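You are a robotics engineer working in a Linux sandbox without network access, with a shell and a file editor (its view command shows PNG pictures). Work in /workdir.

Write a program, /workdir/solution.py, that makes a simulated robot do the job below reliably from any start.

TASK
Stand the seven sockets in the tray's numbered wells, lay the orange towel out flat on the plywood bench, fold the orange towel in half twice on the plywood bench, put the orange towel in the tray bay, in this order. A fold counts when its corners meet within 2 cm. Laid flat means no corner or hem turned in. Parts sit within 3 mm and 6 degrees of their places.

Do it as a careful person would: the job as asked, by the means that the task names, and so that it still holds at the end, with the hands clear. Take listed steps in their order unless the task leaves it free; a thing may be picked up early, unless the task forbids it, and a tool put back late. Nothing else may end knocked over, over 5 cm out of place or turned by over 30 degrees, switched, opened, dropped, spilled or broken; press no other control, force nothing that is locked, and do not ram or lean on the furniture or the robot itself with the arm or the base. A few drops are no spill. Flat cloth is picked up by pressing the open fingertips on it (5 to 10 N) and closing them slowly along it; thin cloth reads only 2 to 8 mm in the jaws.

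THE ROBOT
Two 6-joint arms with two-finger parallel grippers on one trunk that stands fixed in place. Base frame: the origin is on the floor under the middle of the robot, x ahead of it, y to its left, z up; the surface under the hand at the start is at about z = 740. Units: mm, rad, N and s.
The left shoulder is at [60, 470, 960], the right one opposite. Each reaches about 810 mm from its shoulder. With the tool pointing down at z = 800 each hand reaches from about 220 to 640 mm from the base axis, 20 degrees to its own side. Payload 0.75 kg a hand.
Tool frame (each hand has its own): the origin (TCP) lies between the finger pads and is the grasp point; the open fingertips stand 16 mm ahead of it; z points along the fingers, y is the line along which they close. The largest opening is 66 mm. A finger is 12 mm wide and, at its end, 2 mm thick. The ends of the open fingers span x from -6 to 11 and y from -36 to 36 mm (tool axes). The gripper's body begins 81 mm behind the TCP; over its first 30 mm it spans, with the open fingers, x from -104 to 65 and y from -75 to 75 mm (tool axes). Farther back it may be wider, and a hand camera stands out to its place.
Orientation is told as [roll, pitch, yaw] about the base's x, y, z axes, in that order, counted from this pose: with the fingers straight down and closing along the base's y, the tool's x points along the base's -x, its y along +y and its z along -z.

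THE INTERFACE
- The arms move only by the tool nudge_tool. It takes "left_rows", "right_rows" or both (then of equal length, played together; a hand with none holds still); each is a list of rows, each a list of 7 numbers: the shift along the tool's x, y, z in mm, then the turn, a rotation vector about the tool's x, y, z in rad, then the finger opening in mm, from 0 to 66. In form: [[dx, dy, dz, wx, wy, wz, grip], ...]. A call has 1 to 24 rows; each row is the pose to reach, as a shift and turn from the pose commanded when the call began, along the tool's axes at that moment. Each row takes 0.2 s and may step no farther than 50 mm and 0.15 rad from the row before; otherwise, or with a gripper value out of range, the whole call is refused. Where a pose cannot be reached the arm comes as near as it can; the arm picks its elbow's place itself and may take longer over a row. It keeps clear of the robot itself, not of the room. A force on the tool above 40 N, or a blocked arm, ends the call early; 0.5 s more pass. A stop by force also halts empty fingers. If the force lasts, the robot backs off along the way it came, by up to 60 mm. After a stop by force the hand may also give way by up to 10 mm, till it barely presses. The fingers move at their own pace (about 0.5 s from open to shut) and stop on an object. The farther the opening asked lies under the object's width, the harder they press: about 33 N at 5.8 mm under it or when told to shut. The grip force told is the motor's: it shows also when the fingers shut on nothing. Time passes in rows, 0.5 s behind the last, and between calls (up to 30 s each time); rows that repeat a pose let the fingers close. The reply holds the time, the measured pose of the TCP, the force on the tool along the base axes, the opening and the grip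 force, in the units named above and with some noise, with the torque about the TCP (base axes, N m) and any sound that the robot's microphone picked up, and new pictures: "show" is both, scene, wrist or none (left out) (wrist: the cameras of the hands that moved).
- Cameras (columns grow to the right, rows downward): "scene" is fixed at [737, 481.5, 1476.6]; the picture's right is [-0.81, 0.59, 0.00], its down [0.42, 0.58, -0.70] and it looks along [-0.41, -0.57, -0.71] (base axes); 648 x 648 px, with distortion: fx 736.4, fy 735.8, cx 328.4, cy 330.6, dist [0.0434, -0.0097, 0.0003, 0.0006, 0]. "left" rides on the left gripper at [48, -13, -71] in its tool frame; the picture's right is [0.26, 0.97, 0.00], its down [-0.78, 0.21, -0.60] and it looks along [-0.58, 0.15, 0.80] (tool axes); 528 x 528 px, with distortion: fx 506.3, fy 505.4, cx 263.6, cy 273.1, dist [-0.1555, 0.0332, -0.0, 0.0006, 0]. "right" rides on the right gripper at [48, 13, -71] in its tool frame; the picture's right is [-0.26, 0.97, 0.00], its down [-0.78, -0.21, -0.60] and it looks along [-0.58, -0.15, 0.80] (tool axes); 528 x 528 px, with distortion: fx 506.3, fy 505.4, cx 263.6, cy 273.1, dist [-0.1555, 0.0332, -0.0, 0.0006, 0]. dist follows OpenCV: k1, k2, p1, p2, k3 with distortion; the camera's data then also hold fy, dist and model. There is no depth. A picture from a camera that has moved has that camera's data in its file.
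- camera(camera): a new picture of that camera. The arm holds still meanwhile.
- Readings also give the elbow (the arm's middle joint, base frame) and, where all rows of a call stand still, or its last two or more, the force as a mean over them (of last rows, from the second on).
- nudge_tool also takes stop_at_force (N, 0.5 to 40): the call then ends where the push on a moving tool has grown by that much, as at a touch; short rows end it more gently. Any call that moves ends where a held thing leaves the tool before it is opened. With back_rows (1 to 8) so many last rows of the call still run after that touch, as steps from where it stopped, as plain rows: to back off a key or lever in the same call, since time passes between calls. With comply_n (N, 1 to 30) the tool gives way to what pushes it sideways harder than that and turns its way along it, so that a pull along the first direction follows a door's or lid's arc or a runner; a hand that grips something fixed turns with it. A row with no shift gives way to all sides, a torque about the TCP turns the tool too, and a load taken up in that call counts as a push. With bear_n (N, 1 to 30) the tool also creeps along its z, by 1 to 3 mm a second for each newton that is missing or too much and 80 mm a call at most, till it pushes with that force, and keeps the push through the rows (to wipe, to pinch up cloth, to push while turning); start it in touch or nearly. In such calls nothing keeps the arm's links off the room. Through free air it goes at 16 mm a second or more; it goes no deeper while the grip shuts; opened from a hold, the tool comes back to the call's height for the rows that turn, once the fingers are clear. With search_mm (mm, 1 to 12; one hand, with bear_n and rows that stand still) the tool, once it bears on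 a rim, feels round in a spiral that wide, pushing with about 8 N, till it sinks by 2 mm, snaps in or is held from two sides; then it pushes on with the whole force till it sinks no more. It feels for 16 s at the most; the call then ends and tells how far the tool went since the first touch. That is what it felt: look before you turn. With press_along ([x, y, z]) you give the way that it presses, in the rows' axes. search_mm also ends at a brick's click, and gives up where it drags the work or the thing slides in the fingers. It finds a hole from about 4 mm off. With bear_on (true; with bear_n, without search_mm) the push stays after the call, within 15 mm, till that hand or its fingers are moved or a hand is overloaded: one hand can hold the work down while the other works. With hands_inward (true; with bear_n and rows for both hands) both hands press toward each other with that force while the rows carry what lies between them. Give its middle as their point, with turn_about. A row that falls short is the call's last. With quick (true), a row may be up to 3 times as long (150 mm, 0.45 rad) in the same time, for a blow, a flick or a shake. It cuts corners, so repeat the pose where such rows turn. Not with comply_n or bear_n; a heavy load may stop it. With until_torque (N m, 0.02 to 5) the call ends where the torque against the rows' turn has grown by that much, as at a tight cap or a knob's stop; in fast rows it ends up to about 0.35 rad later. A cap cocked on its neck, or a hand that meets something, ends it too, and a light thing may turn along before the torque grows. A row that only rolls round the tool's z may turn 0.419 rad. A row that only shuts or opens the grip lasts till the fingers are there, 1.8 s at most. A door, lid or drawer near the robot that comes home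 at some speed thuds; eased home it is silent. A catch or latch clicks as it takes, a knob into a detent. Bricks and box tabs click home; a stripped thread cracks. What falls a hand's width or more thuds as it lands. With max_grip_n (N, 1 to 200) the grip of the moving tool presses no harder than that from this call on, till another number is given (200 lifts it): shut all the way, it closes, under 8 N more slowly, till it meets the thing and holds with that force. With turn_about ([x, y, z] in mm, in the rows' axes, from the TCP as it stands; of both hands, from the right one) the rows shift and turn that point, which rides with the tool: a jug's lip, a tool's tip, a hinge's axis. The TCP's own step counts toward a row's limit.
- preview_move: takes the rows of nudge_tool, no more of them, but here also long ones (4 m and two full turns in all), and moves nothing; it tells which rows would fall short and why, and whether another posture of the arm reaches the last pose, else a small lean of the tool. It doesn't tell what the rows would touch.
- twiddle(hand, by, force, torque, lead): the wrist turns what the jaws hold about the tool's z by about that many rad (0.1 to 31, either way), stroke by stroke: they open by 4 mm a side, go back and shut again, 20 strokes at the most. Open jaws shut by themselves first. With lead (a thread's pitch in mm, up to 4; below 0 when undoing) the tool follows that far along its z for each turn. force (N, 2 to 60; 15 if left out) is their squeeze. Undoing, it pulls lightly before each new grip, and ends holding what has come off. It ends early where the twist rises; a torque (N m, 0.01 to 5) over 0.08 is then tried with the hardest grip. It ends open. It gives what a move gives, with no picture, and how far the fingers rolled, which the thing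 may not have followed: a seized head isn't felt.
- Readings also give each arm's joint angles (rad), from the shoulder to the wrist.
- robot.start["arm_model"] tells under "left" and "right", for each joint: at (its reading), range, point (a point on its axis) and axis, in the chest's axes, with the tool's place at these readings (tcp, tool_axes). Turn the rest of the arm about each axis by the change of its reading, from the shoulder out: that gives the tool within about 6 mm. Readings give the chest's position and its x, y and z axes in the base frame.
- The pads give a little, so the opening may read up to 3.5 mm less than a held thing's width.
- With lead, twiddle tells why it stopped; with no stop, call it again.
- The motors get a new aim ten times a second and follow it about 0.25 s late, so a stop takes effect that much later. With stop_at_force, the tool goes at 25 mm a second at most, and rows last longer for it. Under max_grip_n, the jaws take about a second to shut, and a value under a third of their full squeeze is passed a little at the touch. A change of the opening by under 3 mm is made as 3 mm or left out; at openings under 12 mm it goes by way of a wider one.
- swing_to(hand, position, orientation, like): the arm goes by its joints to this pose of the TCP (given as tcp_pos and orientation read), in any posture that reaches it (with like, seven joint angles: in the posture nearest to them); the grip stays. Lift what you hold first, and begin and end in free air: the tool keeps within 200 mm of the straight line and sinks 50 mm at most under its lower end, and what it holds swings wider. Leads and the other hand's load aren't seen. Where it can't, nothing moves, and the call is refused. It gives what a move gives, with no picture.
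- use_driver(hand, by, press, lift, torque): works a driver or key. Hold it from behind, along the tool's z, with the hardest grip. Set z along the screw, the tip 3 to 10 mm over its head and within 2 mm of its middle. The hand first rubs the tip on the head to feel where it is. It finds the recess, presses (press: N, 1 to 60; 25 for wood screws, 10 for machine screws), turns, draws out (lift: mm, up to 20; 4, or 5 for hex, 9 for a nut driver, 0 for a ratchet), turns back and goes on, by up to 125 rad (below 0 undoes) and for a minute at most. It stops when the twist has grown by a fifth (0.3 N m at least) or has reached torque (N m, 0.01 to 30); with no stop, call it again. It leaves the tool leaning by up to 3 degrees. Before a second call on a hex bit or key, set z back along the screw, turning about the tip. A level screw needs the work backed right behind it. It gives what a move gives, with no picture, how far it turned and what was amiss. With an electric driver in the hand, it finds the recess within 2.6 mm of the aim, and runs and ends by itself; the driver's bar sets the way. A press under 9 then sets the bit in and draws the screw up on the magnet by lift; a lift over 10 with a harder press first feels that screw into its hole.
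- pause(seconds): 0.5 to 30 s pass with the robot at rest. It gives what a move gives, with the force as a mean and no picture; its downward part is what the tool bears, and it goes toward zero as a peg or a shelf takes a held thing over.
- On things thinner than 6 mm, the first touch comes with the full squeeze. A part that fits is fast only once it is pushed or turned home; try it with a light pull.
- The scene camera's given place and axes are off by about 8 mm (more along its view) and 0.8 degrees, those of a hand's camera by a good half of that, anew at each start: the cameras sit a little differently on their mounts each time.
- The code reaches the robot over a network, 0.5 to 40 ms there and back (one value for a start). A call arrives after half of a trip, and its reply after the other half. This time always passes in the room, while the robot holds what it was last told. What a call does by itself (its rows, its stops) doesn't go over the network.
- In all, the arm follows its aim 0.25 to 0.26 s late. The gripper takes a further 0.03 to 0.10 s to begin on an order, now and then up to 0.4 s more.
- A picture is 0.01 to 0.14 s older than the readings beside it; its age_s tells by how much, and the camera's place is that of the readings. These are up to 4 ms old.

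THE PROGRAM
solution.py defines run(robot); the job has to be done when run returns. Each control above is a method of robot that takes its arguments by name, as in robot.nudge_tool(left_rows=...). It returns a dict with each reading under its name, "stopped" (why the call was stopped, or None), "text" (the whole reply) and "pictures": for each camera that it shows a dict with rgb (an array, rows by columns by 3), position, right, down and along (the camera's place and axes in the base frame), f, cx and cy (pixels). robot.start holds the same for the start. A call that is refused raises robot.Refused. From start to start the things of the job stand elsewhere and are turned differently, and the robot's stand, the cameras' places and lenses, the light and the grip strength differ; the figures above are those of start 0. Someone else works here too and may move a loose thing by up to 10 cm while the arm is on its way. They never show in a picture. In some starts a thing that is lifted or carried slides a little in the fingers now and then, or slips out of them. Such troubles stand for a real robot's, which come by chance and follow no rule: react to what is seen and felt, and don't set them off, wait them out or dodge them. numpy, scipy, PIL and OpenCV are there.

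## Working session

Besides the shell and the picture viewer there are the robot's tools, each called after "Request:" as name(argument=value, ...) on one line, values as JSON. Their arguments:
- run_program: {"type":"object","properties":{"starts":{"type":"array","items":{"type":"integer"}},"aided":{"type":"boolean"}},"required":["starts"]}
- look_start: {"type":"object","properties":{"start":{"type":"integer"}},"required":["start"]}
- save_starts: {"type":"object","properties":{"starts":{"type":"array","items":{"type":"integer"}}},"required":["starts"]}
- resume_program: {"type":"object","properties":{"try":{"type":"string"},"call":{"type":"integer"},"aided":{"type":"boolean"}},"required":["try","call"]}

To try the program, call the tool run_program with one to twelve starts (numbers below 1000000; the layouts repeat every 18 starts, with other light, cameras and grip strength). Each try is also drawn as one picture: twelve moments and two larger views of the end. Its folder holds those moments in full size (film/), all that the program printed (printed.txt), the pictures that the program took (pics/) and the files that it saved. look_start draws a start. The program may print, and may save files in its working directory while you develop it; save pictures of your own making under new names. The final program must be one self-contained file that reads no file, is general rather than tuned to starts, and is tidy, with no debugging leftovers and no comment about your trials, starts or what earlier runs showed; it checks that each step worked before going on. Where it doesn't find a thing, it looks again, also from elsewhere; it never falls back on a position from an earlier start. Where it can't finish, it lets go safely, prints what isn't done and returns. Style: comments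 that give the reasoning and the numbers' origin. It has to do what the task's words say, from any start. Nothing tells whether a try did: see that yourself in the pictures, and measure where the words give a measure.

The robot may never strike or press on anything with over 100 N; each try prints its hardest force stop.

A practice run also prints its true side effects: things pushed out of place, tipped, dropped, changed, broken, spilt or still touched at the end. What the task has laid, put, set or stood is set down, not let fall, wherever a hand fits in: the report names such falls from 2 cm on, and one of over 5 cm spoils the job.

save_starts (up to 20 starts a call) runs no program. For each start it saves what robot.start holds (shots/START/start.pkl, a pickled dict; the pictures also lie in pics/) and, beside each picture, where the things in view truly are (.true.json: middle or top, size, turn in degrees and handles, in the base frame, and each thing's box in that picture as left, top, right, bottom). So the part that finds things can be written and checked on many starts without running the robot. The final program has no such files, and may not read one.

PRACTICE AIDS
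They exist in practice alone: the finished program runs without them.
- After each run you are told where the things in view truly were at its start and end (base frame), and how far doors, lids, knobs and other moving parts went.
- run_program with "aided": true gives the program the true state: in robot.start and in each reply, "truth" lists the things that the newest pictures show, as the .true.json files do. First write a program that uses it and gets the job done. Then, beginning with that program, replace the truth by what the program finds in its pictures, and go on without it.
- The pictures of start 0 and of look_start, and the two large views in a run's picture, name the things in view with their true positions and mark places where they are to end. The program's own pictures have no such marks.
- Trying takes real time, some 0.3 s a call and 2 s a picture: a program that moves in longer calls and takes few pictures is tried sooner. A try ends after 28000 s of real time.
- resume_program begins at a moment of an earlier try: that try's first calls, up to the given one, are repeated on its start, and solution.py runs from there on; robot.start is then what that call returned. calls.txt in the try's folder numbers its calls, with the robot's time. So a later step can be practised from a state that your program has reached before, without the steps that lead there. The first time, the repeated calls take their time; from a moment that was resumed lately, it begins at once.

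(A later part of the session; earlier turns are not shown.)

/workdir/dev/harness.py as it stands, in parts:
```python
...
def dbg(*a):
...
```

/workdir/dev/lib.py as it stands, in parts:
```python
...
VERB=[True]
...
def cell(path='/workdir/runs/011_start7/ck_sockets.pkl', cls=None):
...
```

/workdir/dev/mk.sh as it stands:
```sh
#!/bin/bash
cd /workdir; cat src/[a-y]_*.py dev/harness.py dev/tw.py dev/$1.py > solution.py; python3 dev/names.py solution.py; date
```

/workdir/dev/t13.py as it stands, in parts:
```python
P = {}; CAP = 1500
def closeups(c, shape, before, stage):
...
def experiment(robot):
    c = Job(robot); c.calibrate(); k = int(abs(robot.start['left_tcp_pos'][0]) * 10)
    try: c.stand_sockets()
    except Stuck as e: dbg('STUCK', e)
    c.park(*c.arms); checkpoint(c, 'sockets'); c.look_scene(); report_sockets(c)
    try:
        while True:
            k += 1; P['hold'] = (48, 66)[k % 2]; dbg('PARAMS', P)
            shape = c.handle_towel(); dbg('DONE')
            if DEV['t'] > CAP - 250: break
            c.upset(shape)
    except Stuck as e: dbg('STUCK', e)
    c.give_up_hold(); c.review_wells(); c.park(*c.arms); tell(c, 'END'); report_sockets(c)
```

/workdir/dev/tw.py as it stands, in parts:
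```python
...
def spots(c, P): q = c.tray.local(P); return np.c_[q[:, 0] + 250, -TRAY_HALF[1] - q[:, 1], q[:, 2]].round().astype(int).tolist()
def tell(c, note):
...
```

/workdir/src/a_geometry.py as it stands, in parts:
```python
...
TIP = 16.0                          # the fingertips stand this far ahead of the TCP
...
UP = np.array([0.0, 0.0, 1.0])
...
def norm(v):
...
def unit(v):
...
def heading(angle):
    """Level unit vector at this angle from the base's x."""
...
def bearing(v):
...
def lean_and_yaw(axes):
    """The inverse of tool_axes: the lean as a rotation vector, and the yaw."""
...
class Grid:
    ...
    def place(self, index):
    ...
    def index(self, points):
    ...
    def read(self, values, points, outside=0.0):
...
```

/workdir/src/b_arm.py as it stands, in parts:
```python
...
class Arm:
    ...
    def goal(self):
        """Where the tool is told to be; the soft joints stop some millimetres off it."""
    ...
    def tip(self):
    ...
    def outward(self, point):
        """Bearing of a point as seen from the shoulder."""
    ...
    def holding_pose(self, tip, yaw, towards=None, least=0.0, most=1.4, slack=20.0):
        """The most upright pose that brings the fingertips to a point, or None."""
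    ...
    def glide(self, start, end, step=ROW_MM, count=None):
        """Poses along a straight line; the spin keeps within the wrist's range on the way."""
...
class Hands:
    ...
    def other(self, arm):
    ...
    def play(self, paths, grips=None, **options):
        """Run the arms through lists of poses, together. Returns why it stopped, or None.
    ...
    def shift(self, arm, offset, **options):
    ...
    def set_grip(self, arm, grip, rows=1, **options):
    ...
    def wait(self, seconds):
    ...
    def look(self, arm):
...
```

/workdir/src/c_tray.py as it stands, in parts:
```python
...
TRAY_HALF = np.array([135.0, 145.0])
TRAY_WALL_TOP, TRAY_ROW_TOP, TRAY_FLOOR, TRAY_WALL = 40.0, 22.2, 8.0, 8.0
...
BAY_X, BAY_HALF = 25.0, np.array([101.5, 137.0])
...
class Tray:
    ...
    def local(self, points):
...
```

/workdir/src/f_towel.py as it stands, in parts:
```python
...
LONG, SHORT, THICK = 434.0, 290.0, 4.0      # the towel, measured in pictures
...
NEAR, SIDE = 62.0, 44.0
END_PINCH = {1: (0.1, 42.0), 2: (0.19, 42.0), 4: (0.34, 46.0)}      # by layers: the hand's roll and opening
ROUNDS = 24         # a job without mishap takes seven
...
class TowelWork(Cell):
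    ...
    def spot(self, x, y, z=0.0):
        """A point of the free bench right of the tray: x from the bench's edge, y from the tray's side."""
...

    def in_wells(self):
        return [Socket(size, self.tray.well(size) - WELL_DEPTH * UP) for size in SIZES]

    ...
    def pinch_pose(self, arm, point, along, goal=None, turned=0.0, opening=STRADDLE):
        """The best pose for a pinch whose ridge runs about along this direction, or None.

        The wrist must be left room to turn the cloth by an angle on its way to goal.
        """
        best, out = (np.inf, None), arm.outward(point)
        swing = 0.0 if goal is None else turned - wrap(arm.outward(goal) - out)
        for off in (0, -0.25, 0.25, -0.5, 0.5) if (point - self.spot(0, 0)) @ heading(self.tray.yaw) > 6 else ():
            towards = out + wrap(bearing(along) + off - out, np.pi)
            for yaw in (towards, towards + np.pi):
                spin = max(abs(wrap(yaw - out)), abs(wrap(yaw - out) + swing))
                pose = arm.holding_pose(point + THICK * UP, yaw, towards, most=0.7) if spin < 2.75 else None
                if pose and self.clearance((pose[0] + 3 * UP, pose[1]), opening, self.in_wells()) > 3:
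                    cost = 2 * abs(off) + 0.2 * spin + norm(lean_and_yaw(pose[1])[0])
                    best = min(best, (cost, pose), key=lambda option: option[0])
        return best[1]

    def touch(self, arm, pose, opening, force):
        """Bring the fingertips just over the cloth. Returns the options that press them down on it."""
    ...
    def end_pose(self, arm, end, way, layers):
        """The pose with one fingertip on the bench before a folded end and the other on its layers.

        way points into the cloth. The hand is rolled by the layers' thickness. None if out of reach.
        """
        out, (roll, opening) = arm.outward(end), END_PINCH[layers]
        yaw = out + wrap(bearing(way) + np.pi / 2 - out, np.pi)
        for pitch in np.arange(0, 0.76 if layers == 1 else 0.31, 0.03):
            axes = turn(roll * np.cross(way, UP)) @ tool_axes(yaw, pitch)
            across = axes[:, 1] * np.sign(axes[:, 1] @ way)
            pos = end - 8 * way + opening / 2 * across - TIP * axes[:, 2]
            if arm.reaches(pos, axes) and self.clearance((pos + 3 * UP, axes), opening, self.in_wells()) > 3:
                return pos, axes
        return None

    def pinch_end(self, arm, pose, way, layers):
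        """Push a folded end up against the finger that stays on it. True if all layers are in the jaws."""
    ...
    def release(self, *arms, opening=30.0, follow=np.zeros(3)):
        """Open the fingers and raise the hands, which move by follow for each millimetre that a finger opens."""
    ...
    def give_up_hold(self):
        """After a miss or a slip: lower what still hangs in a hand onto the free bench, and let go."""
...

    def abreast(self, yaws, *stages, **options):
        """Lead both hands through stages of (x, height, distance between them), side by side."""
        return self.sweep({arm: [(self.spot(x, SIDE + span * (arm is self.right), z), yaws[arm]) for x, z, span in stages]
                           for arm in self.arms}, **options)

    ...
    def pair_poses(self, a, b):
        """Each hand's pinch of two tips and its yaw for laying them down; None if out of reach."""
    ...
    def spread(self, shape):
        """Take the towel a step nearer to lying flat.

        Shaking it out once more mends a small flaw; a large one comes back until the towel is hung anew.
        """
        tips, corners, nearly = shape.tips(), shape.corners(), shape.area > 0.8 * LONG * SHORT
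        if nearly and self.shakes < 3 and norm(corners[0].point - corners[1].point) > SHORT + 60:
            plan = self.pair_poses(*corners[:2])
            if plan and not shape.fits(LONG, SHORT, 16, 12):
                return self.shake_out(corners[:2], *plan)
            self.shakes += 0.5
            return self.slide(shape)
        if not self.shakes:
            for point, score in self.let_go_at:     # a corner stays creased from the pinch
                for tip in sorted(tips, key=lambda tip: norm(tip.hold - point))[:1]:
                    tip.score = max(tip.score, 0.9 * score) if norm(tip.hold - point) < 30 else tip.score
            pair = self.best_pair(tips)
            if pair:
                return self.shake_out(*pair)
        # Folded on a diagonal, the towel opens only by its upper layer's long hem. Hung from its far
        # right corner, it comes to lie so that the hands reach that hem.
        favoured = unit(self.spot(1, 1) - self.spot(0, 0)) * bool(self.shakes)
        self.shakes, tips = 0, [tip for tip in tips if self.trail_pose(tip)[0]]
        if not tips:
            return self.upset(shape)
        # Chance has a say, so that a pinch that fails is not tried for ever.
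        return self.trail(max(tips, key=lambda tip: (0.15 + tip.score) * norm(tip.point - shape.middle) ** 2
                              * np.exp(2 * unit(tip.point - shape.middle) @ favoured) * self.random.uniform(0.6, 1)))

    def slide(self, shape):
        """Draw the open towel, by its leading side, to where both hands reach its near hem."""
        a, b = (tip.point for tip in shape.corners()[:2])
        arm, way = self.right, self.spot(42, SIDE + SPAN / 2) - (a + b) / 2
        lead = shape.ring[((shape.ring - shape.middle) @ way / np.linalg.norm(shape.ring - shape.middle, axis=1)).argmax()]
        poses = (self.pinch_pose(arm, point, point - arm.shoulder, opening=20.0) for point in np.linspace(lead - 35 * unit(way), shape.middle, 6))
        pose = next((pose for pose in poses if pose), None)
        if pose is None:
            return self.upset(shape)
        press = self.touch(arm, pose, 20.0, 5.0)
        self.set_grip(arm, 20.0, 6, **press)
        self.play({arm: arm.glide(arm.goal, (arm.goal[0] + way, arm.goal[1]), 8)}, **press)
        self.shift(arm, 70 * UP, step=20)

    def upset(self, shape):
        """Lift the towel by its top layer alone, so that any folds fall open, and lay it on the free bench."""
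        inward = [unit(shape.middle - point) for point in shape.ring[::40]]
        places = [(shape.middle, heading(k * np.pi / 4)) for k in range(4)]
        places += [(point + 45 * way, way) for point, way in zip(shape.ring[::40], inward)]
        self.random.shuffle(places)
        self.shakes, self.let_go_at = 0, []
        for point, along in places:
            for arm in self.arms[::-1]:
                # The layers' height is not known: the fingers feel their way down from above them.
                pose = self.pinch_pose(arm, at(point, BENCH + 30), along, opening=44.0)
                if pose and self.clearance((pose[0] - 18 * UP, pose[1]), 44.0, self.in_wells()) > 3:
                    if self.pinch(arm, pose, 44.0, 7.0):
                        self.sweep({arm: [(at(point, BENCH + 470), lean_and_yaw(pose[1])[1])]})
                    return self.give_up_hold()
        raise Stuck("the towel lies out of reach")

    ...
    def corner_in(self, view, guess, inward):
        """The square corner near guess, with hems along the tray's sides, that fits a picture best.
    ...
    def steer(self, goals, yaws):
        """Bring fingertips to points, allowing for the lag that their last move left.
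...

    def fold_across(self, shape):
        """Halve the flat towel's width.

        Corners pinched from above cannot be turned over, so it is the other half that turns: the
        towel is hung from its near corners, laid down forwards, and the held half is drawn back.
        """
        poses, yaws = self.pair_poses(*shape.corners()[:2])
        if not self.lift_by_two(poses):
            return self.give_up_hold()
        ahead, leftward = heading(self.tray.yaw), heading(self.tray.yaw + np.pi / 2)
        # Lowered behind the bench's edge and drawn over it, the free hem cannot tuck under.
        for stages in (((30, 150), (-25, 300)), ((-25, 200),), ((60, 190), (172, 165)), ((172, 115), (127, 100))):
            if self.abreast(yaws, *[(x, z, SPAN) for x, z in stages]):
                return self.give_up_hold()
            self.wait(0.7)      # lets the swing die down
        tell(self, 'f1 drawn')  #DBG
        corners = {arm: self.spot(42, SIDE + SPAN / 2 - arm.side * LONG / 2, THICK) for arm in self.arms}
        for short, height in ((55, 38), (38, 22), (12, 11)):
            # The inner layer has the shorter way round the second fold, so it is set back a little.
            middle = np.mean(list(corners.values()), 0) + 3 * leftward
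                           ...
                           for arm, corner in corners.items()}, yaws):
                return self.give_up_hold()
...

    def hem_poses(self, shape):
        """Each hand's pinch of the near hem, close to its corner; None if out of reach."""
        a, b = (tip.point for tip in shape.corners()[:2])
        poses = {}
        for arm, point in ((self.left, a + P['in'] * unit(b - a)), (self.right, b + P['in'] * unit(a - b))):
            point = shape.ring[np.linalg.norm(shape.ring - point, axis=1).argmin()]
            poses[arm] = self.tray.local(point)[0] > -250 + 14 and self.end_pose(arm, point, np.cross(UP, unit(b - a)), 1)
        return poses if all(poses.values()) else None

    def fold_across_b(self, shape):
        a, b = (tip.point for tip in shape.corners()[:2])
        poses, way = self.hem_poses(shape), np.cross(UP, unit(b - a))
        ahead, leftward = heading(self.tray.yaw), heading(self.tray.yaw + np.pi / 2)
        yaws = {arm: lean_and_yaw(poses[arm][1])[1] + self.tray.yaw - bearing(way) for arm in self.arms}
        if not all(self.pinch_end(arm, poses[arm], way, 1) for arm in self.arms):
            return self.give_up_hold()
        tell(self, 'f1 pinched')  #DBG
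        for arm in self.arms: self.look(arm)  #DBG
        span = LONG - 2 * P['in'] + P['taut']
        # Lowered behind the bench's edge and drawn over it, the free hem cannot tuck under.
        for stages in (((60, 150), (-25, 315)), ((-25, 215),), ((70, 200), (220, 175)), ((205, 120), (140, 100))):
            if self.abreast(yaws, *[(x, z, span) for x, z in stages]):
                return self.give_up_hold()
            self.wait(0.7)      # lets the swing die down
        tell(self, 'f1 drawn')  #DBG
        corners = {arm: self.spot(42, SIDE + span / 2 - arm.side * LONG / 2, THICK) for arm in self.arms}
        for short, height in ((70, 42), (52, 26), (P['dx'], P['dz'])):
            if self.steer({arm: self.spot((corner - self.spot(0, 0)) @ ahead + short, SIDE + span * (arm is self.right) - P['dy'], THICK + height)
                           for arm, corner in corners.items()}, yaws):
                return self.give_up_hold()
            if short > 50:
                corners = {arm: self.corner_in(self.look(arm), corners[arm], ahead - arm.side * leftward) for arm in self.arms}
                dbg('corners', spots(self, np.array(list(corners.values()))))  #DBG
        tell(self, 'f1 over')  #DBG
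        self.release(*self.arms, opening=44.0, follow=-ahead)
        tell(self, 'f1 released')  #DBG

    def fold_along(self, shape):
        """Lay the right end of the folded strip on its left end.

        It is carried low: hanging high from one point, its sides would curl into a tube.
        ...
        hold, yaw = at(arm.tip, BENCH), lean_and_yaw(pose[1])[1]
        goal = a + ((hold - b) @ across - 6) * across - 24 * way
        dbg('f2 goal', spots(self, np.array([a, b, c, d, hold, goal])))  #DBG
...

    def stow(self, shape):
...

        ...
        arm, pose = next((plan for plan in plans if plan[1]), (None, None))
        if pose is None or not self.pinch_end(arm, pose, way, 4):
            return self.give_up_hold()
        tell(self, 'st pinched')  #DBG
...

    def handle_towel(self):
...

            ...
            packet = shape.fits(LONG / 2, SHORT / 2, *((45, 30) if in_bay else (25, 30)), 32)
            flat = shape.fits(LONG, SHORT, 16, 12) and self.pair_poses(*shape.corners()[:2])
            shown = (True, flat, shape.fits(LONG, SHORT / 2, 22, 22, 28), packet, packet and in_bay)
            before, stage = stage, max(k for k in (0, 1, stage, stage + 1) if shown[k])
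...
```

View /tmp/o.png

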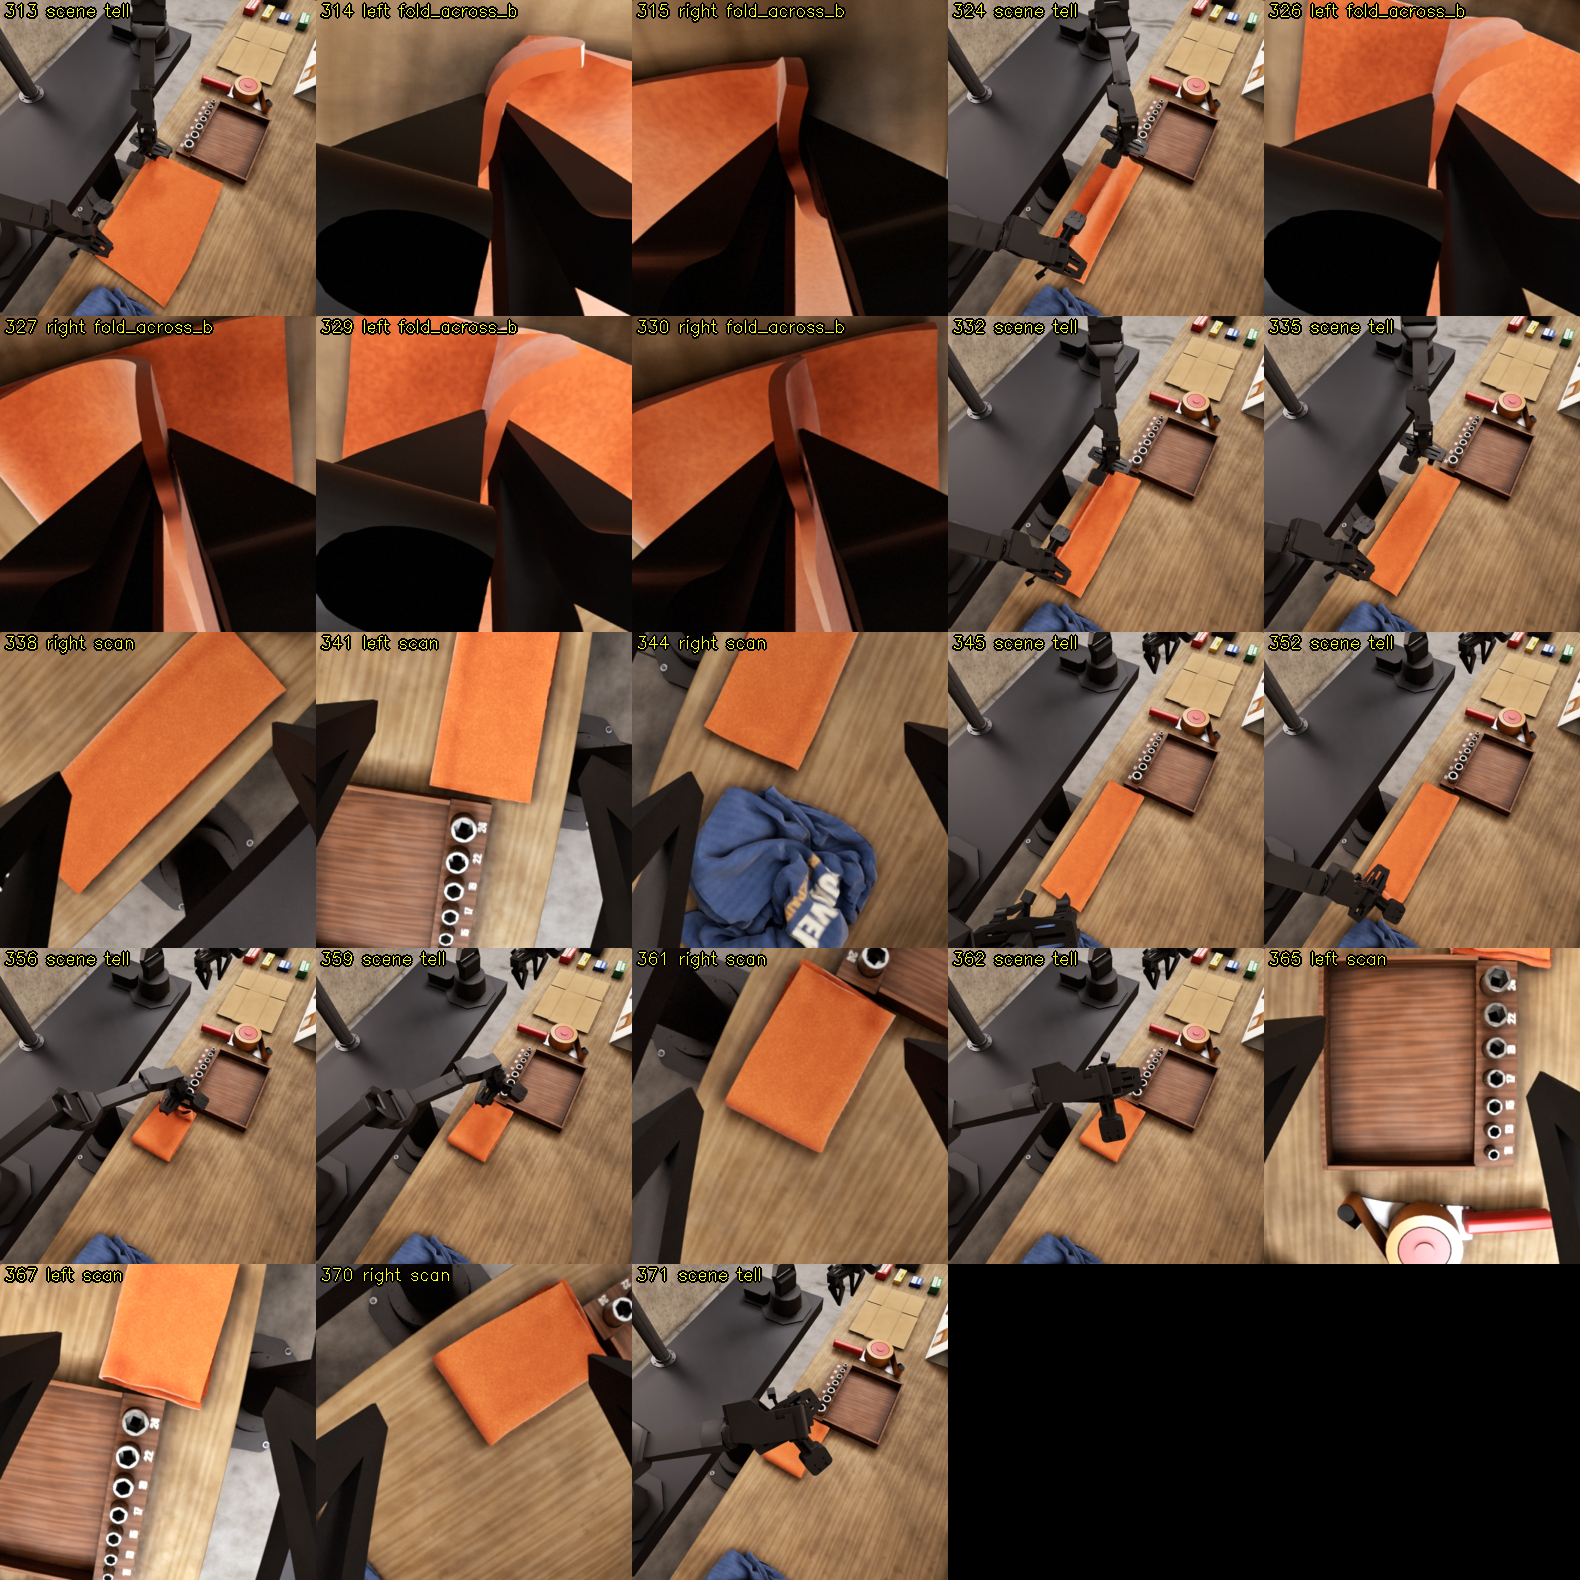

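```bash
cd /workdir/dev; cat lib.py | head -45; ls ../runs/*/ck_sockets.pkl | tr '\n' ' '; cat q8.py
```

```text
import glob, sys, pickle, json, time
import numpy as np
np.set_printoptions(precision=2, suppress=True, linewidth=200)
def dbg(*a): 
    if VERB[0]: print(*a)
VERB=[True]
def dbg_move(*a): pass
def dbg_pic(*a,**k): pass
def dbg_img(*a,**k): pass
dbg_scan=dbg_snap=dbg_img
for f in sorted(glob.glob('/workdir/src/[a-y]_*.py')): exec(compile(open(f).read(), f, 'exec'))
from vis import tile, start, truth, loadpic
def views(run):
    out=[]
    for d in pickle.load(open(sorted(glob.glob(f'/workdir/runs/{run}*/views.pkl'),key=len)[0],'rb')):
        v=object.__new__(View); v.__dict__.update(d); v.rgb=cv2.imdecode(d['png'],1); n=v.rgb.shape[0]; v.edge_maps={}
        v.free=np.unpackbits(d['free'])[:n*n].reshape(n,n).astype(bool)
        v.tray=d['tray'] and Tray(*d['tray']); out.append(v)
    return out
def show(m): return np.ascontiguousarray(m[::-1,::-1])
def label(im,t): 
    im=im.copy(); cv2.putText(im,str(t),(4,16),0,.55,(0,0,0),3); cv2.putText(im,str(t),(4,16),0,.55,(255,255,0),1); return im
WORDS = dict(zip(SIZES, 'eleven thirteen fifteen seventeen nineteen twenty-two twenty-four'.split()))

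def mine(v,p):
    T=v.truth['call-out tray']['centre']; return v.tray.place(p[0]-T[0],p[1]-T[1],p[2]-BENCH)
def sock(v,z): return v.truth[WORDS[z]+' millimetre socket']
def dots(im,v,P,col=(0,255,0),r=12,k=1,off=(0,0)):
    for p in v.project(P):
        if abs(p).max()<2000: cv2.circle(im,(int(((p[0]-off[0]+.5)*k-.5)*16),int(((p[1]-off[1]+.5)*k-.5)*16)),r,col,-1,cv2.LINE_AA,4)
def crop_socket(v,s,text='',n=300):
    P=s.outline(v.pos)[0]+s.top; px=v.project(P); c=(px.max(0)+px.min(0))/2; w=int(max(np.ptp(px,axis=0).max()*1.25,40)); o=(c-w/2).astype(int)
    im=cv2.getRectSubPix(v.rgb,(w,w),(o[0]+(w-1)/2,o[1]+(w-1)/2)); im=cv2.resize((255*(im/255.)**.7).astype(np.uint8),(n,n),interpolation=cv2.INTER_CUBIC)
    dots(im,v,P,k=n/w,off=o,r=16); return label(im,text)
def thaw(o):
    if isinstance(o, dict) and '__cls__' in o:
        x = object.__new__(globals()[o['__cls__']]); x.__dict__.update({k: v for k, v in o.items() if k != '__cls__'}); return x
    return o
def cell(path='/workdir/runs/011_start7/ck_sockets.pkl', cls=None):
    n,st,tr=pickle.load(open(path,'rb'))
    c=object.__new__(cls or TowelWork); c.__dict__.update({k:thaw(v) for k,v in st.items()}); c.arms=(c.left,c.right); return c
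../runs/011_start15/ck_sockets.pkl ../runs/011_start5/ck_sockets.pkl ../runs/011_start7/ck_sockets.pkl ../runs/022_start0/ck_sockets.pkl ../runs/022_start1/ck_sockets.pkl ../runs/022_start11/ck_sockets.pkl ../runs/022_start2/ck_sockets.pkl ../runs/036_start11/ck_sockets.pkl ../runs/036_start13/ck_sockets.pkl ../runs/036_start14/ck_sockets.pkl ../runs/036_start3/ck_sockets.pkl ../runs/036_start4/ck_sockets.pkl ../runs/036_start5/ck_sockets.pkl ../runs/036_start6/ck_sockets.pkl ../runs/036_start7/ck_sockets.pkl ../runs/039_start18/ck_sockets.pkl ../runs/039_start19/ck_sockets.pkl ../runs/039_start20/ck_sockets.pkl ../runs/039_start21/ck_sockets.pkl ../runs/039_start23/ck_sockets.pkl ../runs/039_start24/ck_sockets.pkl ../runs/039_start25/ck_sockets.pkl ../runs/039_start27/ck_sockets.pkl ../runs/039_start29/ck_sockets.pkl ../runs/039_start31/ck_sockets.pkl ../runs/039_start32/ck_sockets.pkl ../runs/039_start33/ck_sockets.pkl from lib import *
c=cell('/workdir/runs/022_start1/ck_spread.pkl'); c.random=np.random.default_rng(0)
for run in ('022_start0','022_start1','022_start2','022_start11','034_start1','035_start1','032_start1'):
  for s in pickle.load(open(f'/workdir/runs/{run}/scans.pkl','rb')):
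    g=Grid(s['low'],s['low']+np.array(s['shape'])-1.001,1.0); g.shape=s['shape']
    m=np.unpackbits(s['mask'])[:np.prod(s['shape'])].reshape(s['shape']).astype(bool); sh=Shape(g,m)
    print(run,s['call'],sh.fits(LONG,SHORT,16,12),sh.fits(LONG,SHORT/2,14,15),sh.fits(LONG/2,SHORT/2,16,18))
import types
c.pinch=lambda *a:(print('pinch',a[0].name,a[1][0]),False)[1]; c.give_up_hold=lambda:None
t=time.time(); c.upset(sh); print(time.time()-t); c.let_go_at=[]; c.spread(sh); print(time.time()-t)
```

```bash
cd /workdir/dev; cat > q9.py <<'E'
from lib import *
VERB[0]=False
for r in ('036_start7','036_start13','036_start3','036_start11','036_start5','036_start14','036_start4'):
    c=cell(f'/workdir/runs/{r}/ck_sockets.pkl'); print(r,c.tray.pos[:2].round())
    ahead=heading(c.tray.yaw); right=heading(c.tray.yaw-np.pi/2)
    def pitch(p): return ' .' if p is None else f'{int(10*abs(p[1][2,0])):2d}'
    for x in (20,42,70,100):
        print(' hem x',x,' L y=30..100:',''.join(pitch(c.end_pose(c.left,c.spot(x,y),ahead,1)) for y in range(30,101,10)),
          '  R y=400..480:',''.join(pitch(c.end_pose(c.right,c.spot(x,y),ahead,1)) for y in range(400,481,20)),
          '  stow x',x+65,'y=10..80 L',''.join(pitch(c.end_pose(c.left,c.spot(x+65,y),right,4)) for y in range(10,81,10)),
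          ' R',''.join(pitch(c.end_pose(c.right,c.spot(x+65,y),right,4)) for y in range(10,81,10)))
    goals = {arm: c.tray.place(BAY_X, 82 * arm.side, TRAY_FLOOR) for arm in c.arms}
    print(' goal ok',[bool(arm.holding_pose(goals[arm], 0, arm.outward(goals[arm]), most=0.5)) for arm in c.arms])
E
python3 q9.py
```

```text
036_start7 [504.  22.]
 hem x 20  L y=30..100:  . . . . . . . .   R y=400..480:  2 2 0 0 0   stow x 85 y=10..80 L  . . . . . . . .  R  0 0 0 0 0 0 0 0
 hem x 42  L y=30..100:  . . . . . . . .   R y=400..480:  0 0 0 0 0   stow x 107 y=10..80 L  . . . . . . . .  R  . 1 0 0 0 0 0 0
 hem x 70  L y=30..100:  . . . . . . . .   R y=400..480:  0 0 0 0 0   stow x 135 y=10..80 L  . . . . . . . .  R  . . . . 0 0 0 0
 hem x 100  L y=30..100:  . . . . . . . .   R y=400..480:  0 0 0 0 0   stow x 165 y=10..80 L  . . . . . . . .  R  . . . . 0 0 0 0
 goal ok [True, True]
036_start13 [505.  77.]
 hem x 20  L y=30..100:  1 1 2 2 3 . . .   R y=400..480:  1 1 1 2 0   stow x 85 y=10..80 L  0 0 0 0 1 . . .  R  0 0 0 0 0 0 0 0
 hem x 42  L y=30..100:  1 2 2 2 . . . .   R y=400..480:  0 0 0 0 0   stow x 107 y=10..80 L  . 1 0 1 . . . .  R  . 1 0 0 0 0 0 0
 hem x 70  L y=30..100:  2 2 3 . . . . .   R y=400..480:  0 0 0 0 0   stow x 135 y=10..80 L  . . . . . . . .  R  . . . . 0 0 0 0
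 hem x 100  L y=30..100:  2 . . . . . . .   R y=400..480:  0 0 0 0 0   stow x 165 y=10..80 L  . . . . . . . .  R  . . . . 0 0 0 0
 goal ok [True, True]
036_start3 [503. 122.]
 hem x 20  L y=30..100:  0 0 0 0 0 1 1 2   R y=400..480:  1 1 1 1 1   stow x 85 y=10..80 L  0 0 0 0 0 0 0 0  R  0 0 0 0 0 0 0 0
 hem x 42  L y=30..100:  0 0 0 0 1 1 2 2   R y=400..480:  0 0 0 0 0   stow x 107 y=10..80 L  . 1 0 0 0 0 0 1  R  . 1 0 0 0 0 0 0
 hem x 70  L y=30..100:  0 0 0 1 1 2 2 3   R y=400..480:  0 0 0 0 0   stow x 135 y=10..80 L  . . . . 0 0 1 .  R  . . . . 0 0 0 0
 hem x 100  L y=30..100:  0 1 1 2 2 2 . .   R y=400..480:  0 0 0 0 0   stow x 165 y=10..80 L  . . . . 1 . . .  R  . . . . 0 0 0 0
 goal ok [True, False]
036_start11 [551. 124.]
 hem x 20  L y=30..100:  0 0 0 1 1 2 2 3   R y=400..480:  0 0 0 0 0   stow x 85 y=10..80 L  0 0 0 0 0 0 1 .  R  0 0 0 0 0 0 0 0
 hem x 42  L y=30..100:  0 0 1 1 2 2 3 .   R y=400..480:  0 0 0 0 0   stow x 107 y=10..80 L  . 1 0 0 0 1 . .  R  . 1 0 0 0 0 0 0
 hem x 70  L y=30..100:  1 1 2 2 2 . . .   R y=400..480:  0 0 0 0 0   stow x 135 y=10..80 L  . . . . . . . .  R  . . . . 0 0 0 0
 hem x 100  L y=30..100:  2 2 2 3 . . . .   R y=400..480:  0 0 0 0 0   stow x 165 y=10..80 L  . . . . . . . .  R  . . . . 1 1 1 0
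 goal ok [True, False]
036_start5 [506. 167.]
 hem x 20  L y=30..100:  0 0 0 0 0 0 0 0   R y=400..480:  0 2 2 1 1   stow x 85 y=10..80 L  0 0 0 0 0 0 0 0  R  . 1 0 0 0 0 0 0
 hem x 42  L y=30..100:  0 0 0 0 0 0 0 0   R y=400..480:  0 0 0 0 0   stow x 107 y=10..80 L  . 1 0 0 0 0 0 0  R  . . 1 1 0 0 0 0
 hem x 70  L y=30..100:  0 0 0 0 0 0 0 1   R y=400..480:  0 0 0 0 0   stow x 135 y=10..80 L  . . . . 0 0 0 0  R  . . . . 1 0 0 0
 hem x 100  L y=30..100:  0 0 0 0 0 0 1 2   R y=400..480:  0 0 0 0 0   stow x 165 y=10..80 L  . . . . 0 0 0 0  R  . . . . . 1 1 0
 goal ok [True, False]
036_start14 [549. 173.]
 hem x 20  L y=30..100:  0 0 0 0 0 0 0 0   R y=400..480:  0 0 0 0 0   stow x 85 y=10..80 L  0 0 0 0 0 0 0 0  R  . . . . 1 0 0 0
 hem x 42  L y=30..100:  0 0 0 0 0 0 0 1   R y=400..480:  0 0 0 0 0   stow x 107 y=10..80 L  . 1 0 0 0 0 0 0  R  . . . . . 1 1 0
 hem x 70  L y=30..100:  0 0 0 0 0 1 1 2   R y=400..480:  0 0 0 0 0   stow x 135 y=10..80 L  . . . . 0 0 0 1  R  . . . . . . . 1
 hem x 100  L y=30..100:  0 0 0 1 1 2 2 3   R y=400..480:  0 0 0 0 0   stow x 165 y=10..80 L  . . . . 0 1 1 .  R  . . . . . . . .
 goal ok [True, False]
036_start4 [502. 219.]
 hem x 20  L y=30..100:  0 0 0 0 0 0 0 0   R y=400..480:  0 0 0 2 2   stow x 85 y=10..80 L  0 0 0 0 0 0 0 0  R  . . . . . . 1 0
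 hem x 42  L y=30..100:  0 0 0 0 0 0 0 0   R y=400..480:  0 0 0 0 0   stow x 107 y=10..80 L  . 1 0 0 0 0 0 0  R  . . . . . . . 1
 hem x 70  L y=30..100:  0 0 0 0 0 0 0 0   R y=400..480:  0 0 0 0 0   stow x 135 y=10..80 L  . . . . 0 0 0 0  R  . . . . . . . .
 hem x 100  L y=30..100:  0 0 0 0 0 0 0 0   R y=400..480:  0 0 0 0 0   stow x 165 y=10..80 L  . . . . 0 0 0 0  R  . . . . . . . .
 goal ok [True, False]
```

```bash
cd /workdir; cp -r src src_bak_1815; python3 - <<'E'
import re
p='src/f_towel.py'; s=open(p).read()
s=s.replace("pos = end - 8 * way + opening / 2 * across - TIP * axes[:, 2]\n","pos = end - 8 * way + opening / 2 * across - TIP * axes[:, 2] + 5.4 * abs(axes[2, 0]) * UP\n")
open(p,'w').write(s)
E
cd dev; python3 q9.py | head -24
```

```text
036_start7 [504.  22.]
 hem x 20  L y=30..100:  3 4 4 5 5 6 6 .   R y=400..480:  2 2 0 0 0   stow x 85 y=10..80 L  . . . . . . . .  R  0 0 0 0 0 0 0 0
 hem x 42  L y=30..100:  4 4 5 5 6 6 . .   R y=400..480:  0 0 0 0 0   stow x 107 y=10..80 L  . . . . . . . .  R  . 1 0 0 0 0 0 0
 hem x 70  L y=30..100:  4 5 5 . . . . .   R y=400..480:  0 0 0 0 0   stow x 135 y=10..80 L  . . . . . . . .  R  . . . 1 0 0 0 0
 hem x 100  L y=30..100:  . . . . . . . .   R y=400..480:  0 0 0 0 0   stow x 165 y=10..80 L  . . . . . . . .  R  . . . . 0 0 0 0
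 goal ok [True, True]
036_start13 [505.  77.]
 hem x 20  L y=30..100:  1 1 2 2 3 3 4 4   R y=400..480:  1 1 1 2 0   stow x 85 y=10..80 L  0 0 0 0 1 . . .  R  0 0 0 0 0 0 0 0
 hem x 42  L y=30..100:  1 2 2 2 3 4 4 4   R y=400..480:  0 0 0 0 0   stow x 107 y=10..80 L  . 1 0 1 2 . . .  R  . 1 0 0 0 0 0 0
 hem x 70  L y=30..100:  2 2 3 3 4 4 5 5   R y=400..480:  0 0 0 0 0   stow x 135 y=10..80 L  . . . . . . . .  R  . . . 1 0 0 0 0
 hem x 100  L y=30..100:  2 3 3 4 4 5 . .   R y=400..480:  0 0 0 0 0   stow x 165 y=10..80 L  . . . . . . . .  R  . . . . 0 0 0 0
 goal ok [True, True]
036_start3 [503. 122.]
 hem x 20  L y=30..100:  0 0 0 0 0 1 1 2   R y=400..480:  1 1 1 1 1   stow x 85 y=10..80 L  0 0 0 0 0 0 0 0  R  0 0 0 0 0 0 0 0
 hem x 42  L y=30..100:  0 0 0 0 1 1 2 2   R y=400..480:  0 0 0 0 0   stow x 107 y=10..80 L  . 1 0 0 0 0 0 1  R  . 1 0 0 0 0 0 0
 hem x 70  L y=30..100:  0 0 0 1 1 2 2 3   R y=400..480:  0 0 0 0 0   stow x 135 y=10..80 L  . . . 1 0 0 1 2  R  . . . 1 0 0 0 0
 hem x 100  L y=30..100:  0 1 1 2 2 2 3 4   R y=400..480:  0 0 0 0 0   stow x 165 y=10..80 L  . . . . 1 2 . .  R  . . . . 0 0 0 0
 goal ok [True, False]
036_start11 [551. 124.]
 hem x 20  L y=30..100:  0 0 0 1 1 2 2 3   R y=400..480:  0 0 0 0 0   stow x 85 y=10..80 L  0 0 0 0 0 0 1 2  R  0 0 0 0 0 0 0 0
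 hem x 42  L y=30..100:  0 0 1 1 2 2 3 3   R y=400..480:  0 0 0 0 0   stow x 107 y=10..80 L  . 1 0 0 0 1 2 .  R  . 1 0 0 0 0 0 0
 hem x 70  L y=30..100:  1 1 2 2 2 3 3 4   R y=400..480:  0 0 0 0 0   stow x 135 y=10..80 L  . . . 1 2 . . .  R  . . . 1 0 0 0 0
 hem x 100  L y=30..100:  2 2 2 3 3 4 4 5   R y=400..480:  0 0 0 0 0   stow x 165 y=10..80 L  . . . . . . . .  R  . . . . 1 1 1 0
 goal ok [True, False]
```

```bash
cd /workdir; python3 - <<'E'
p='src/f_towel.py'; s=open(p).read()
i=s.index("    def fold_across(self, shape):"); j=s.index("    def fold_along(self, shape):")
s=s[:i]+'''    def hem_poses(self, shape):
        """Each hand's pinch of the near hem, close to its corner; None if out of reach."""
        a, b = (tip.point for tip in shape.corners()[:2])
        poses = {}
        for arm, point in ((self.left, a + HEM_INSET * unit(b - a)), (self.right, b + HEM_INSET * unit(a - b))):
            point = shape.ring[np.linalg.norm(shape.ring - point, axis=1).argmin()]
            poses[arm] = self.measure(point)[0] > 14 and self.end_pose(arm, point, np.cross(UP, unit(b - a)), 1)
        return poses if all(poses.values()) else None

    def fold_across(self, shape):
        """Halve the flat towel's width.

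        The left hand does not reach the far hem. So the towel is hung from its near hem and laid
        down forwards, and the held half is drawn back over the other.
        """
        a, b = (tip.point for tip in shape.corners()[:2])
        poses, way = self.hem_poses(shape), np.cross(UP, unit(b - a))
        ahead, leftward = heading(self.tray.yaw), heading(self.tray.yaw + np.pi / 2)
        yaws = {arm: lean_and_yaw(poses[arm][1])[1] + self.tray.yaw - bearing(way) for arm in self.arms}
        if not all(self.pinch_end(arm, poses[arm], way, 1) for arm in self.arms):
            return self.give_up_hold()
        tell(self, 'f1 pinched')  #DBG
        span = LONG - 2 * HEM_INSET + 14    # the soft arms yield that much to keep the hem taut
        # Lowered behind the bench's edge and drawn over it, the free hem cannot tuck under.
        for stages in (((60, 150), (-25, 315)), ((-25, 215),), ((65, 200), (203, 175)), ((188, 120), (123, 100))):
            if self.abreast(yaws, *[(x, z, span) for x, z in stages], side=SIDE + 6):
                return self.give_up_hold()
            self.wait(0.7)      # lets the swing die down
        tell(self, 'f1 drawn')  #DBG
        # The upper layer will have the shorter way round the second fold, so it is set off by half of that.
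        lanes = {arm: self.measure(arm.tip)[1] - P['dy'] for arm in self.arms}
        corners = {arm: self.spot(40, lanes[arm] - 18 * arm.side, THICK) for arm in self.arms}
        for short, height in ((70, 46), (52, 30), (P['dx'], 17)):   # the hem stands 26 mm up between the fingers
            if self.steer({arm: self.spot(self.measure(corners[arm])[0] + short, lanes[arm], height) for arm in self.arms}, yaws):
                return self.give_up_hold()
            if short > 50:
                corners = {arm: self.corner_in(self.look(arm), corners[arm], ahead - arm.side * leftward) for arm in self.arms}
                dbg('corners', spots(self, np.array(list(corners.values()))))  #DBG
        tell(self, 'f1 over')  #DBG
        self.release(*self.arms, opening=44.0, follow=-ahead)
        tell(self, 'f1 released')  #DBG

'''+s[j:]
s=s.replace('''    def in_wells(self):''','''    def measure(self, point):
        """The inverse of spot."""
        x, y, z = self.tray.local(point)
        return np.array([x + 250, -TRAY_HALF[1] - y, z])

    def in_wells(self):''')
s=s.replace("(point - self.spot(0, 0)) @ heading(self.tray.yaw) > 6","self.measure(point)[0] > 6")
s=s.replace('''    def abreast(self, yaws, *stages, **options):''','''    def abreast(self, yaws, *stages, side=SIDE):''')
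s=s.replace('''self.spot(x, SIDE + span * (arm is self.right), z), yaws[arm]) for x, z, span in stages]
                           for arm in self.arms}, **options)''','''self.spot(x, side + span * (arm is self.right), z), yaws[arm]) for x, z, span in stages]
                           for arm in self.arms})''')
s=s.replace("END_PINCH = {","HEM_INSET = 25.0    # from a corner to where a hand takes the hem for folding\nEND_PINCH = {")
s=s.replace("return self.slide(shape)","return self.slide(shape, self.spot(35, 24), 1)")
i=s.index("    def slide(self, shape):"); j=s.index("    def upset(self")
s=s[:i]+'''    def slide(self, shape, place, layers):
        """Press on the towel's leading side and draw it along, until its near left corner is at place."""
        a, b = (tip.point for tip in shape.corners()[:2])
        arm, way = self.right, place - norm(a - b) / 2 * heading(self.tray.yaw + np.pi / 2) - (a + b) / 2
        lead = shape.ring[((shape.ring - shape.middle) @ way / np.linalg.norm(shape.ring - shape.middle, axis=1)).argmax()]
        points = np.linspace(lead - 35 * unit(way), shape.middle, 6) + 7 * (layers - 1) * UP
        poses = (self.pinch_pose(arm, point, point - arm.shoulder, opening=20.0) for point in points)
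        pose = next((pose for pose in poses if pose), None)
        if pose is None:
            return self.upset(shape)
        press = self.touch(arm, pose, 20.0, 5.0)
        self.set_grip(arm, 20.0, 6, **press)
        self.play({arm: arm.glide(arm.goal, (arm.goal[0] + way, arm.goal[1]), 8)}, **press)
        self.shift(arm, 70 * UP, step=20)
        tell(self, 'slid')  #DBG

'''+s[j:]
s=s.replace("goal = a + ((hold - b) @ across - 6) * across - 24 * way","goal = a + ((hold - b) @ across - 11) * across - 40 * way")
s=s.replace('''        if pose is None or not self.pinch_end(arm, pose, way, 4):
            return self.give_up_hold()''','''        if pose is None:
            return self.slide(shape, self.spot(30, 38), 4)
        if not self.pinch_end(arm, pose, way, 4):
            return self.give_up_hold()''')
s=s.replace("and self.pair_poses(*shape.corners()[:2])\n            shown","and self.hem_poses(shape)\n            shown")
open(p,'w').write(s)
p='dev/t13.py'; s=open(p).read()
s=s.replace("P = {}; CAP = 1500","P = {'dx': 26, 'dy': 4}; CAP = 1050").replace("P['hold'] = (48, 66)[k % 2]","P['hold'] = (50, 62)[k % 2]").replace("CAP - 250","CAP - 200")
open(p,'w').write(s)
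E
cat dev/t13.py | head -3; grep -n "fold_across_b\|\*\*options" src/f_towel.py; dev/mk.sh t13 && python3 -c "import solution"; sed -n '/def steer/,/def hem_poses/p' src/f_towel.py
```

```text
P = {'dx': 26, 'dy': 4}; CAP = 1050
def closeups(c, shape, before, stage):
    if before == 0:
218:    def sweep(self, routes, speed=150.0, **options):
230:        return self.play({arm: path + path[-1:] for arm, path in paths.items()}, **options)
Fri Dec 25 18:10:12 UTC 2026
    def steer(self, goals, yaws):
        """Bring fingertips to points, allowing for the lag that their last move left.

        What two hands lag towards each other is the pull of the hem, and is left alone.
        """
        lags = {arm: arm.goal[0] - arm.pose[0] for arm in goals}
        sideways = np.mean([lag[1] for lag in lags.values()])
        return self.sweep({arm: [(goals[arm] + [lag[0], sideways, lag[2]], yaws[arm])] for arm, lag in lags.items()}, 80)

    def hem_poses(self, shape):
```

```bash
cd /workdir/dev; awk '{c=substr($1,2)+0; if (c>=322 && c<=335) print}' ../runs/041*/log.txt | cut -c1-170
```

```text
[322 517s]    mv l tip [385.4  32.1 818.5] goal-p [ 8.1  0.6 21.5] rot [-1.2 -1.7  0.7] F [ 3.4 -9.2 -1.3] gap 3.00  ['stops so far: 1, the hardest at 40 N']
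[322 517s]    mv r tip [ 388.4 -359.8  833.2] goal-p [ 1.8 -5.7  6.8] rot [-0.3 -1.3 -0.4] F [ 2.9  6.3 -0.6] gap 3.40  ['stops so far: 1, the hardest at 40 N']
[324 518s] TOWEL f1 drawn [[60, 457, 8], [135, 452, 119], [142, 17, 98], [59, 24, 3]] open 0.51 top 859.00 tips [[131, 44, 79], [138, 436, 93]] [3.0, 3.4]
[325 520s]    mv l tip [367.7  32.6 789.9] goal-p [ 6.   0.8 17.4] rot [-1.  -1.6  0.2] F [ 3.1 -8.7 -1.1] gap 3.00  ['stops so far: 1, the hardest at 40 N']
[325 520s]    mv r tip [ 365.9 -359.3  794.6] goal-p [-1.3 -5.4 -1.8] rot [-0.6  0.2 -0.2] F [0.8 4.4 0.6] gap 3.40  ['stops so far: 1, the hardest at 40 N']
[327 520s] corners [[57, 25, 4], [59, 456, 4]]
[328 521s]    mv l tip [365.6  31.1 780.2] goal-p [3.1 2.3 7.2] rot [-0.1 -0.9  0.3] F [ 2.4 -5.1  0.6] gap 3.00  ['stops so far: 1, the hardest at 40 N']
[328 521s]    mv r tip [ 363.4 -359.8  768.7] goal-p [-3.2 -4.7 -0.5] rot [-0.5  0.1 -0.1] F [0.1 3.2 0.7] gap 3.40  ['stops so far: 1, the hardest at 40 N']
[330 521s] corners [[57, 24, 4], [59, 456, 4]]
[331 522s]    mv l tip [334.7  34.7 749.6] goal-p [ 5.1  0.2 14.6] rot [-0.7 -1.2  0.2] F [ 3.6 -8.9 -0.2] gap 3.00  ['stops so far: 1, the hardest at 40 N']
[331 522s]    mv r tip [ 333.5 -358.8  752.1] goal-p [-1.2 -4.4  4.5] rot [-0.3 -0.3 -0.6] F [ 2.1  6.  -2. ] gap 3.40  ['stops so far: 1, the hardest at 40 N']
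[332 522s] TOWEL f1 over [[57, 456, 7], [79, 451, 39], [89, 13, 30], [52, 24, 3]] open 0.50 top 779.00 tips [[81, 42, 10], [83, 436, 12]] [3.0, 3.4]
[333 524s]    mv l tip [323.6  43.9 748. ] goal-p [-3.8 -8.5 16.2] rot [-1.5 -0.9 -0.4] F [ 2.4 -4.1  0.4] gap 44.50  ['stops so far: 1, the hardest at 40 N']
[333 524s]    mv r tip [ 311.7 -364.9  753.1] goal-p [0.6 1.8 3.4] rot [-0.  -0.6  0. ] F [ 2.3  0.9 -1.9] gap 44.10  ['stops so far: 1, the hardest at 40 N']
[334 525s]    mv l tip [318.8  44.  810.7] goal-p [ 0.9 -8.4 23.6] rot [-2.3 -1.4 -0.7] F [ 0.  -0.2 -2.2] gap 44.50  ['stops so far: 1, the hardest at 40 N']
[334 525s]    mv r tip [ 309.2 -365.3  818.7] goal-p [2.9 2.2 7.9] rot [ 0.1 -0.9  0.1] F [-0.1  1.2 -2.4] gap 44.10  ['stops so far: 1, the hardest at 40 N']
[335 525s] TOWEL f1 released [[55, 445, 7], [50, 442, 14], [61, 9, 13], [61, 15, 3]] open 0.51 top 762.00 tips [[65, 33, 71], [59, 442, 79]] [44.5, 44.1]
```

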